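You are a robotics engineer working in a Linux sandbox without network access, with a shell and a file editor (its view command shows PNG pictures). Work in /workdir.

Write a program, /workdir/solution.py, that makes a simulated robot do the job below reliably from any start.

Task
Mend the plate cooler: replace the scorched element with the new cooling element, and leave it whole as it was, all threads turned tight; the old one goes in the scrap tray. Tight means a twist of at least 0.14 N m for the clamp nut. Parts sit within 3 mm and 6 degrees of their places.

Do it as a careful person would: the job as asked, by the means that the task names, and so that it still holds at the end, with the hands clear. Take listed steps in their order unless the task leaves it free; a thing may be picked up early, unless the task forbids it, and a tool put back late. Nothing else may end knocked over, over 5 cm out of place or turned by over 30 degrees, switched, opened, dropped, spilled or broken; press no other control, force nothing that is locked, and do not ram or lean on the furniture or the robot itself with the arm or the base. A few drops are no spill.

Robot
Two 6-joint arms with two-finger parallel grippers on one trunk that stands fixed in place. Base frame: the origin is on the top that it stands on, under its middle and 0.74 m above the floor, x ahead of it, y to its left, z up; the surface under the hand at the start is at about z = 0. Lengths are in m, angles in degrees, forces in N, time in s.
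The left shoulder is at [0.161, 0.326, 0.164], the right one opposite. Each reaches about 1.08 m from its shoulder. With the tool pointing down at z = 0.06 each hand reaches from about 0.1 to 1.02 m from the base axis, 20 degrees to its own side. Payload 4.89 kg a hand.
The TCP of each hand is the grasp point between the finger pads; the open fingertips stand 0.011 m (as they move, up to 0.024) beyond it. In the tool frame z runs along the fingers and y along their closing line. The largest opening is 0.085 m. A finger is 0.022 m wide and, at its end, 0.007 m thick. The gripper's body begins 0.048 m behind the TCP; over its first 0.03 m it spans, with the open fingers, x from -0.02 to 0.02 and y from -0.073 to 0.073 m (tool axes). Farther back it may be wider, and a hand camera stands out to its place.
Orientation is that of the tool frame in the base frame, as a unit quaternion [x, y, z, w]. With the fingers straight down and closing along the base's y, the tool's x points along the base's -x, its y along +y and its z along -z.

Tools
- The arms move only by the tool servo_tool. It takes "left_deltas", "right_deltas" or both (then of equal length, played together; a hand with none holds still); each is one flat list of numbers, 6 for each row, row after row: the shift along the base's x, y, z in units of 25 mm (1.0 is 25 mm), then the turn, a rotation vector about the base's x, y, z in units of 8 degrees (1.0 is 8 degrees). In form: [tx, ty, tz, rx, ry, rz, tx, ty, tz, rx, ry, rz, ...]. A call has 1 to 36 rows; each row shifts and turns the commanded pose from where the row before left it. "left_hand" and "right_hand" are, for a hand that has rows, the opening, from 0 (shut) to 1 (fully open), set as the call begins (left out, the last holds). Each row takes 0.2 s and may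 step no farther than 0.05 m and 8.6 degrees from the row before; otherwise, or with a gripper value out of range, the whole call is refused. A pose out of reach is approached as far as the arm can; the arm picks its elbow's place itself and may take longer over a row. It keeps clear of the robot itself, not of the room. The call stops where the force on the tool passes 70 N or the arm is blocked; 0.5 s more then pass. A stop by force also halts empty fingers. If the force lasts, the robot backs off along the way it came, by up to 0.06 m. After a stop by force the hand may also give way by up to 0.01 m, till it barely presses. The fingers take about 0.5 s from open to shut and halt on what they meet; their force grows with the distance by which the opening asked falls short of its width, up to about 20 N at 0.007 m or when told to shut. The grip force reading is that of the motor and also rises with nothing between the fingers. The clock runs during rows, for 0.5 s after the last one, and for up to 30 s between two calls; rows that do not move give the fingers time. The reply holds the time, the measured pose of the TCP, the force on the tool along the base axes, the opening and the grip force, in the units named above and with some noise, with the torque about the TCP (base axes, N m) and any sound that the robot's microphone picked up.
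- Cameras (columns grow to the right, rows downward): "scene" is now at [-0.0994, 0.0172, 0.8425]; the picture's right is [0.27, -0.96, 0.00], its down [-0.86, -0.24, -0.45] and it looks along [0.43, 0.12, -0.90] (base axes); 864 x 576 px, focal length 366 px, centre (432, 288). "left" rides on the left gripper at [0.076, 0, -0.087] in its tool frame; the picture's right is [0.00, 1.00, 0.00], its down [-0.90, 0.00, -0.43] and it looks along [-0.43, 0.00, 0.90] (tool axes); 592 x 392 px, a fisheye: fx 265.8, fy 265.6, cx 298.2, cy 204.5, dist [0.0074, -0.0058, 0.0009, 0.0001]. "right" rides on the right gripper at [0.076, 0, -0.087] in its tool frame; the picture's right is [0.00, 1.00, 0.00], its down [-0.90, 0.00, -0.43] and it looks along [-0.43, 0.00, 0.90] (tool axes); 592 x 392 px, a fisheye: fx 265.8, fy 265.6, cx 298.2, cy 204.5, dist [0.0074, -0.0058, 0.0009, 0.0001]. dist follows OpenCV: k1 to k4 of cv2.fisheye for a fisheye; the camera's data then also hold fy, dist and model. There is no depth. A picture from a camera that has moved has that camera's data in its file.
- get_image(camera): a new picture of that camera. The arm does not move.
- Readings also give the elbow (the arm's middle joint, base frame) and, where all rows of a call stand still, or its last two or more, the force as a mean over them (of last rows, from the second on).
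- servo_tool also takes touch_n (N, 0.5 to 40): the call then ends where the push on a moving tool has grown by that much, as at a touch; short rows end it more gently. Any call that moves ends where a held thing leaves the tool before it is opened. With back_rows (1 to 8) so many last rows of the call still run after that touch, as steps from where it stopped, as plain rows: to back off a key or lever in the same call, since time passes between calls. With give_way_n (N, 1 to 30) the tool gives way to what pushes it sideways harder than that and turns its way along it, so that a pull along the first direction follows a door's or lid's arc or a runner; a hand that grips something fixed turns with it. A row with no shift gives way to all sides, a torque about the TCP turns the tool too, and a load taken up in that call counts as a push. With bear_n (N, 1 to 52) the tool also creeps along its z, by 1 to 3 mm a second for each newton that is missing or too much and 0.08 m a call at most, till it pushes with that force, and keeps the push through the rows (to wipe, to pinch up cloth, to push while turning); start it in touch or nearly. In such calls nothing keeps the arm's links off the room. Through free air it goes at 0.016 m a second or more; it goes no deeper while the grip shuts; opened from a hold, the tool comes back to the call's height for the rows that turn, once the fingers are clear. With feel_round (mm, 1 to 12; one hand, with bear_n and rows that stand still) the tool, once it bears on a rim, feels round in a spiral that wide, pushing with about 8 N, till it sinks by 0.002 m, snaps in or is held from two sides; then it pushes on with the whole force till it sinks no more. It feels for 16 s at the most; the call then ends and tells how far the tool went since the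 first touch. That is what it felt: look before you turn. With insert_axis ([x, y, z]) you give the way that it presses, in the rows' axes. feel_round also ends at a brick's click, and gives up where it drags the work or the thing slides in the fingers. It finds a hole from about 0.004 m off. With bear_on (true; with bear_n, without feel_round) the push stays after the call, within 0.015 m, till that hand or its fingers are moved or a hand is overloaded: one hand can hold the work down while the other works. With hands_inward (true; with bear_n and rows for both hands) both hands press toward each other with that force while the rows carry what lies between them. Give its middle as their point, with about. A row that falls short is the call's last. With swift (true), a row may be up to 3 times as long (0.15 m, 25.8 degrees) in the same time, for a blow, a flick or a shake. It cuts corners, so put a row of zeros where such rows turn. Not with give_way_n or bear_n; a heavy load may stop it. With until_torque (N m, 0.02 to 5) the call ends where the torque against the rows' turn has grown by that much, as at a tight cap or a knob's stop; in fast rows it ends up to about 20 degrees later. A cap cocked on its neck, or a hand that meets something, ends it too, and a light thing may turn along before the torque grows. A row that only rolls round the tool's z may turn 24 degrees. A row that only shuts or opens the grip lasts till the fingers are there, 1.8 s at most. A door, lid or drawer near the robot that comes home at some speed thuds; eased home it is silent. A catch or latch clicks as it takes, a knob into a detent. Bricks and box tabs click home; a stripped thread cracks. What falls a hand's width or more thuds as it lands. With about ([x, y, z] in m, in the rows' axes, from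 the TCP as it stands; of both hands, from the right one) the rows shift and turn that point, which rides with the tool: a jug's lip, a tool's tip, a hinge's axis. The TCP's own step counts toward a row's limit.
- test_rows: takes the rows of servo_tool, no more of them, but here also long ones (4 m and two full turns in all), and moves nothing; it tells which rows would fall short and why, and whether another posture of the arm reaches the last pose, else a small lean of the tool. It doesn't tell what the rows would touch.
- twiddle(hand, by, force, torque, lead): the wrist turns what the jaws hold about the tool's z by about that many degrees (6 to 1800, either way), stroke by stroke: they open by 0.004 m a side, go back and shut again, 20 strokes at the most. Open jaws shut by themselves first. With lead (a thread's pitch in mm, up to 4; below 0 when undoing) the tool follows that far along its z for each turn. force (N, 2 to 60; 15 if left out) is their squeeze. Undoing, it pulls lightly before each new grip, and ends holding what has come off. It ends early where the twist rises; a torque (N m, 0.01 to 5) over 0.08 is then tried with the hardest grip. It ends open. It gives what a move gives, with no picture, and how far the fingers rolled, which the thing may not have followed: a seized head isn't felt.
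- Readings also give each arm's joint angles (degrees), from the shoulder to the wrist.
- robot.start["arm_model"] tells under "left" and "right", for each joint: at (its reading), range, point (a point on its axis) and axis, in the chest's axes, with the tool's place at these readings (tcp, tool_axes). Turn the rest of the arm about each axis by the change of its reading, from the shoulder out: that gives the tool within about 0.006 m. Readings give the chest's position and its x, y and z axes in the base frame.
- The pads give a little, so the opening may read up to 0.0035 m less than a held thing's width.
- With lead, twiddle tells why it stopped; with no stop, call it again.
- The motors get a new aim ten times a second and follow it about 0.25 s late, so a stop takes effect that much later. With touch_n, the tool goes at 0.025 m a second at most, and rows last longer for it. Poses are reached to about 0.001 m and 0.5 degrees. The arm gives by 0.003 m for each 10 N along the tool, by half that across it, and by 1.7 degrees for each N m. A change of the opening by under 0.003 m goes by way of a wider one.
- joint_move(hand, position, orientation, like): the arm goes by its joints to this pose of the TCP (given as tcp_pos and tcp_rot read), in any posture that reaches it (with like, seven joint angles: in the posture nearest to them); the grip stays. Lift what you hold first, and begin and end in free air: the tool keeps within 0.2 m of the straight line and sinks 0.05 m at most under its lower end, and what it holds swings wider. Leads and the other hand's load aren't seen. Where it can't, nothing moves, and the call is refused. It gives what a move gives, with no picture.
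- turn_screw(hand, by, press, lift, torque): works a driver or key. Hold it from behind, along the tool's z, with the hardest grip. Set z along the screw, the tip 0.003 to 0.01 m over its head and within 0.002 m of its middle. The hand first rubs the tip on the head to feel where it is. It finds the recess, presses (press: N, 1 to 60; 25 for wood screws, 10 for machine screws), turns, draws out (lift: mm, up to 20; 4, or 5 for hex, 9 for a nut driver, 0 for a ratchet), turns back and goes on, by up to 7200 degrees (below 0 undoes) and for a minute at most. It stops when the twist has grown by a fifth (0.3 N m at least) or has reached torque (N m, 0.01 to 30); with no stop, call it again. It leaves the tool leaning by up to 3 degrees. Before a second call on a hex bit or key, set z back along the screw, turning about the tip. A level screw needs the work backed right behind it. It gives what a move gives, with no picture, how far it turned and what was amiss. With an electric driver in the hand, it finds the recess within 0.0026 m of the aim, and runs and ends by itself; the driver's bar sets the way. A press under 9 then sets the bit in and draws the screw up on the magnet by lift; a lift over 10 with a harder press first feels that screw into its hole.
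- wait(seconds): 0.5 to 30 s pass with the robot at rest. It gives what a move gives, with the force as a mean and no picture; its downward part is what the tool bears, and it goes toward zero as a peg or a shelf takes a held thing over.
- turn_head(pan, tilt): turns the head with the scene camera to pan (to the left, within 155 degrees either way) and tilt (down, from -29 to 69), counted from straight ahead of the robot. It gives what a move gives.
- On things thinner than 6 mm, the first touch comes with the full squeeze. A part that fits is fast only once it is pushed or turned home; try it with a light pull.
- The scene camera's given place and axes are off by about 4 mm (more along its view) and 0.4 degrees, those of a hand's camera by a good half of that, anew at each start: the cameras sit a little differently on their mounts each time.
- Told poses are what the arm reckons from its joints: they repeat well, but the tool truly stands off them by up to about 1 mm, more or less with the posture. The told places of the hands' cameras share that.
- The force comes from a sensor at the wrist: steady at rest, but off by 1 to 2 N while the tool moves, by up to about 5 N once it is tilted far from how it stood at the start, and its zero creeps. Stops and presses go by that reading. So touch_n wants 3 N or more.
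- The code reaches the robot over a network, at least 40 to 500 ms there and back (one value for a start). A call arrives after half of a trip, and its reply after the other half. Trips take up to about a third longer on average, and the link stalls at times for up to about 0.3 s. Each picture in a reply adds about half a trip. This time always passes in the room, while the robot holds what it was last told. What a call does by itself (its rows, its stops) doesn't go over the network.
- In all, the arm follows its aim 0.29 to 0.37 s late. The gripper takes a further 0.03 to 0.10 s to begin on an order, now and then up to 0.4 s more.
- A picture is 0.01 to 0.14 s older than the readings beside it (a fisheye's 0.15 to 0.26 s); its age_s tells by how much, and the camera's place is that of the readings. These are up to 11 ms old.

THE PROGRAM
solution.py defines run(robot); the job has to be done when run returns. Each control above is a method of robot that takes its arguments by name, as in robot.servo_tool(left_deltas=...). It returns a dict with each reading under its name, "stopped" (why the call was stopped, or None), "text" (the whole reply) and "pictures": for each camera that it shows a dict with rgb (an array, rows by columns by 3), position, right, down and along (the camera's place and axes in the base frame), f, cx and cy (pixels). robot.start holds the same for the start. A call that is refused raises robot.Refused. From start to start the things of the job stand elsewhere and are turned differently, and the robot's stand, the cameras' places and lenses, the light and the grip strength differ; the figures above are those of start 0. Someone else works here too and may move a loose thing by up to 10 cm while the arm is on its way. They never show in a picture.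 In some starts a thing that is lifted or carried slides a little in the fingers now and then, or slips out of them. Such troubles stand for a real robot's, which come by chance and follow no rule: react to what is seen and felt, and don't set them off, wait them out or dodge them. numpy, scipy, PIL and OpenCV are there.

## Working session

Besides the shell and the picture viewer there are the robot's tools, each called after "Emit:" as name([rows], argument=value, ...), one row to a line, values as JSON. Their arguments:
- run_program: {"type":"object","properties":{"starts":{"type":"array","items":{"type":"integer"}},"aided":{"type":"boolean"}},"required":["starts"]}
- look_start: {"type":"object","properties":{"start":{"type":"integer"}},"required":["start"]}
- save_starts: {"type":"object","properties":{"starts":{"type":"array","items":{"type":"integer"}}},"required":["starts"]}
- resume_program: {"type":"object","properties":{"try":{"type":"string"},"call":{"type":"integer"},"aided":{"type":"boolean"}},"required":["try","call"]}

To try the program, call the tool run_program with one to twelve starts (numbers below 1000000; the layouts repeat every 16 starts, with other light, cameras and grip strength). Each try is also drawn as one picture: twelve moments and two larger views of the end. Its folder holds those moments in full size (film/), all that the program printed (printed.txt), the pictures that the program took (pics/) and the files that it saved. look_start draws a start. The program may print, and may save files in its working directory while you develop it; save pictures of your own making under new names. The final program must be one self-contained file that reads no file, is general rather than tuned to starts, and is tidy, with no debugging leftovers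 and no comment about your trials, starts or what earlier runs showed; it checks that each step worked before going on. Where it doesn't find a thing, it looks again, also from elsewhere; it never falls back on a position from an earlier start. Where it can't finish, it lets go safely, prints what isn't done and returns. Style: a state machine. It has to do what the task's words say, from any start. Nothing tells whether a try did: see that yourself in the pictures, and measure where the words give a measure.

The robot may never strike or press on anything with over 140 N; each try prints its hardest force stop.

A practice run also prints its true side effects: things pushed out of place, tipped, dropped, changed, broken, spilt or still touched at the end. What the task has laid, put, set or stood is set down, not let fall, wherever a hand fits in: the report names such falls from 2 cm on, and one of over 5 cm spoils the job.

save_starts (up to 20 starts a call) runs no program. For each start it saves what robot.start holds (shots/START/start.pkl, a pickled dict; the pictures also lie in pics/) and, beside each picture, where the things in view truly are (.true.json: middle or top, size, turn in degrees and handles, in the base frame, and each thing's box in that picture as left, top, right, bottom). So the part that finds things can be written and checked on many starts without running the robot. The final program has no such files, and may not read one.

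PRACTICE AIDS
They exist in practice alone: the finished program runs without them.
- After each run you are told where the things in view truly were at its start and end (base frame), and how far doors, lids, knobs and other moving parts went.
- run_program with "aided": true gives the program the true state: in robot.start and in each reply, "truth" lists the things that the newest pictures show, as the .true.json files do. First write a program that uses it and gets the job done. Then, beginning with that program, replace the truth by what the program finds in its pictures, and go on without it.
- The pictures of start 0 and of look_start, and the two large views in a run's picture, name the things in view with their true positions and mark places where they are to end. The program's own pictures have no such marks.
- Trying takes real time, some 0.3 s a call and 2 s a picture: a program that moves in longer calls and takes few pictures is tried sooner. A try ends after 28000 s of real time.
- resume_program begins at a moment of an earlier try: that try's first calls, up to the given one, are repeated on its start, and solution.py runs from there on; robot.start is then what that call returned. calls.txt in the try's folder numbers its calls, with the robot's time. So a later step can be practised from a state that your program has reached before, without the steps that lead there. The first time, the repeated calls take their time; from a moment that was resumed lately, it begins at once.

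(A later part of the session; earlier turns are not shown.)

```bash
cd /workdir && cp final_v2.py solution.py && cmp solution.py runs/026_start300/solution.py && echo restored
```

```text
restored
```

```bash
cd /workdir && cmp solution.py final_v2.py && echo "same as final_v2" && cmp solution.py runs/026_start300/solution.py && echo "same as tested" && python3 -c "import ast;ast.parse(open('solution.py').read());print('parses')" && wc -l solution.py && grep -nE "open\(|truth|pickle|imwrite|np\.load|\.save\(" solution.py; ls runs | tail -20
```

```text
same as final_v2
same as tested
parses
1547 solution.py
025_start153
025_start154
025_start155
025_start156
025_start157
025_start158
025_start159
026_start300
026_start301
026_start302
026_start303
026_start304
026_start305
026_start306
026_start307
026_start308
026_start309
026_start310
026_start311
027_start301
```

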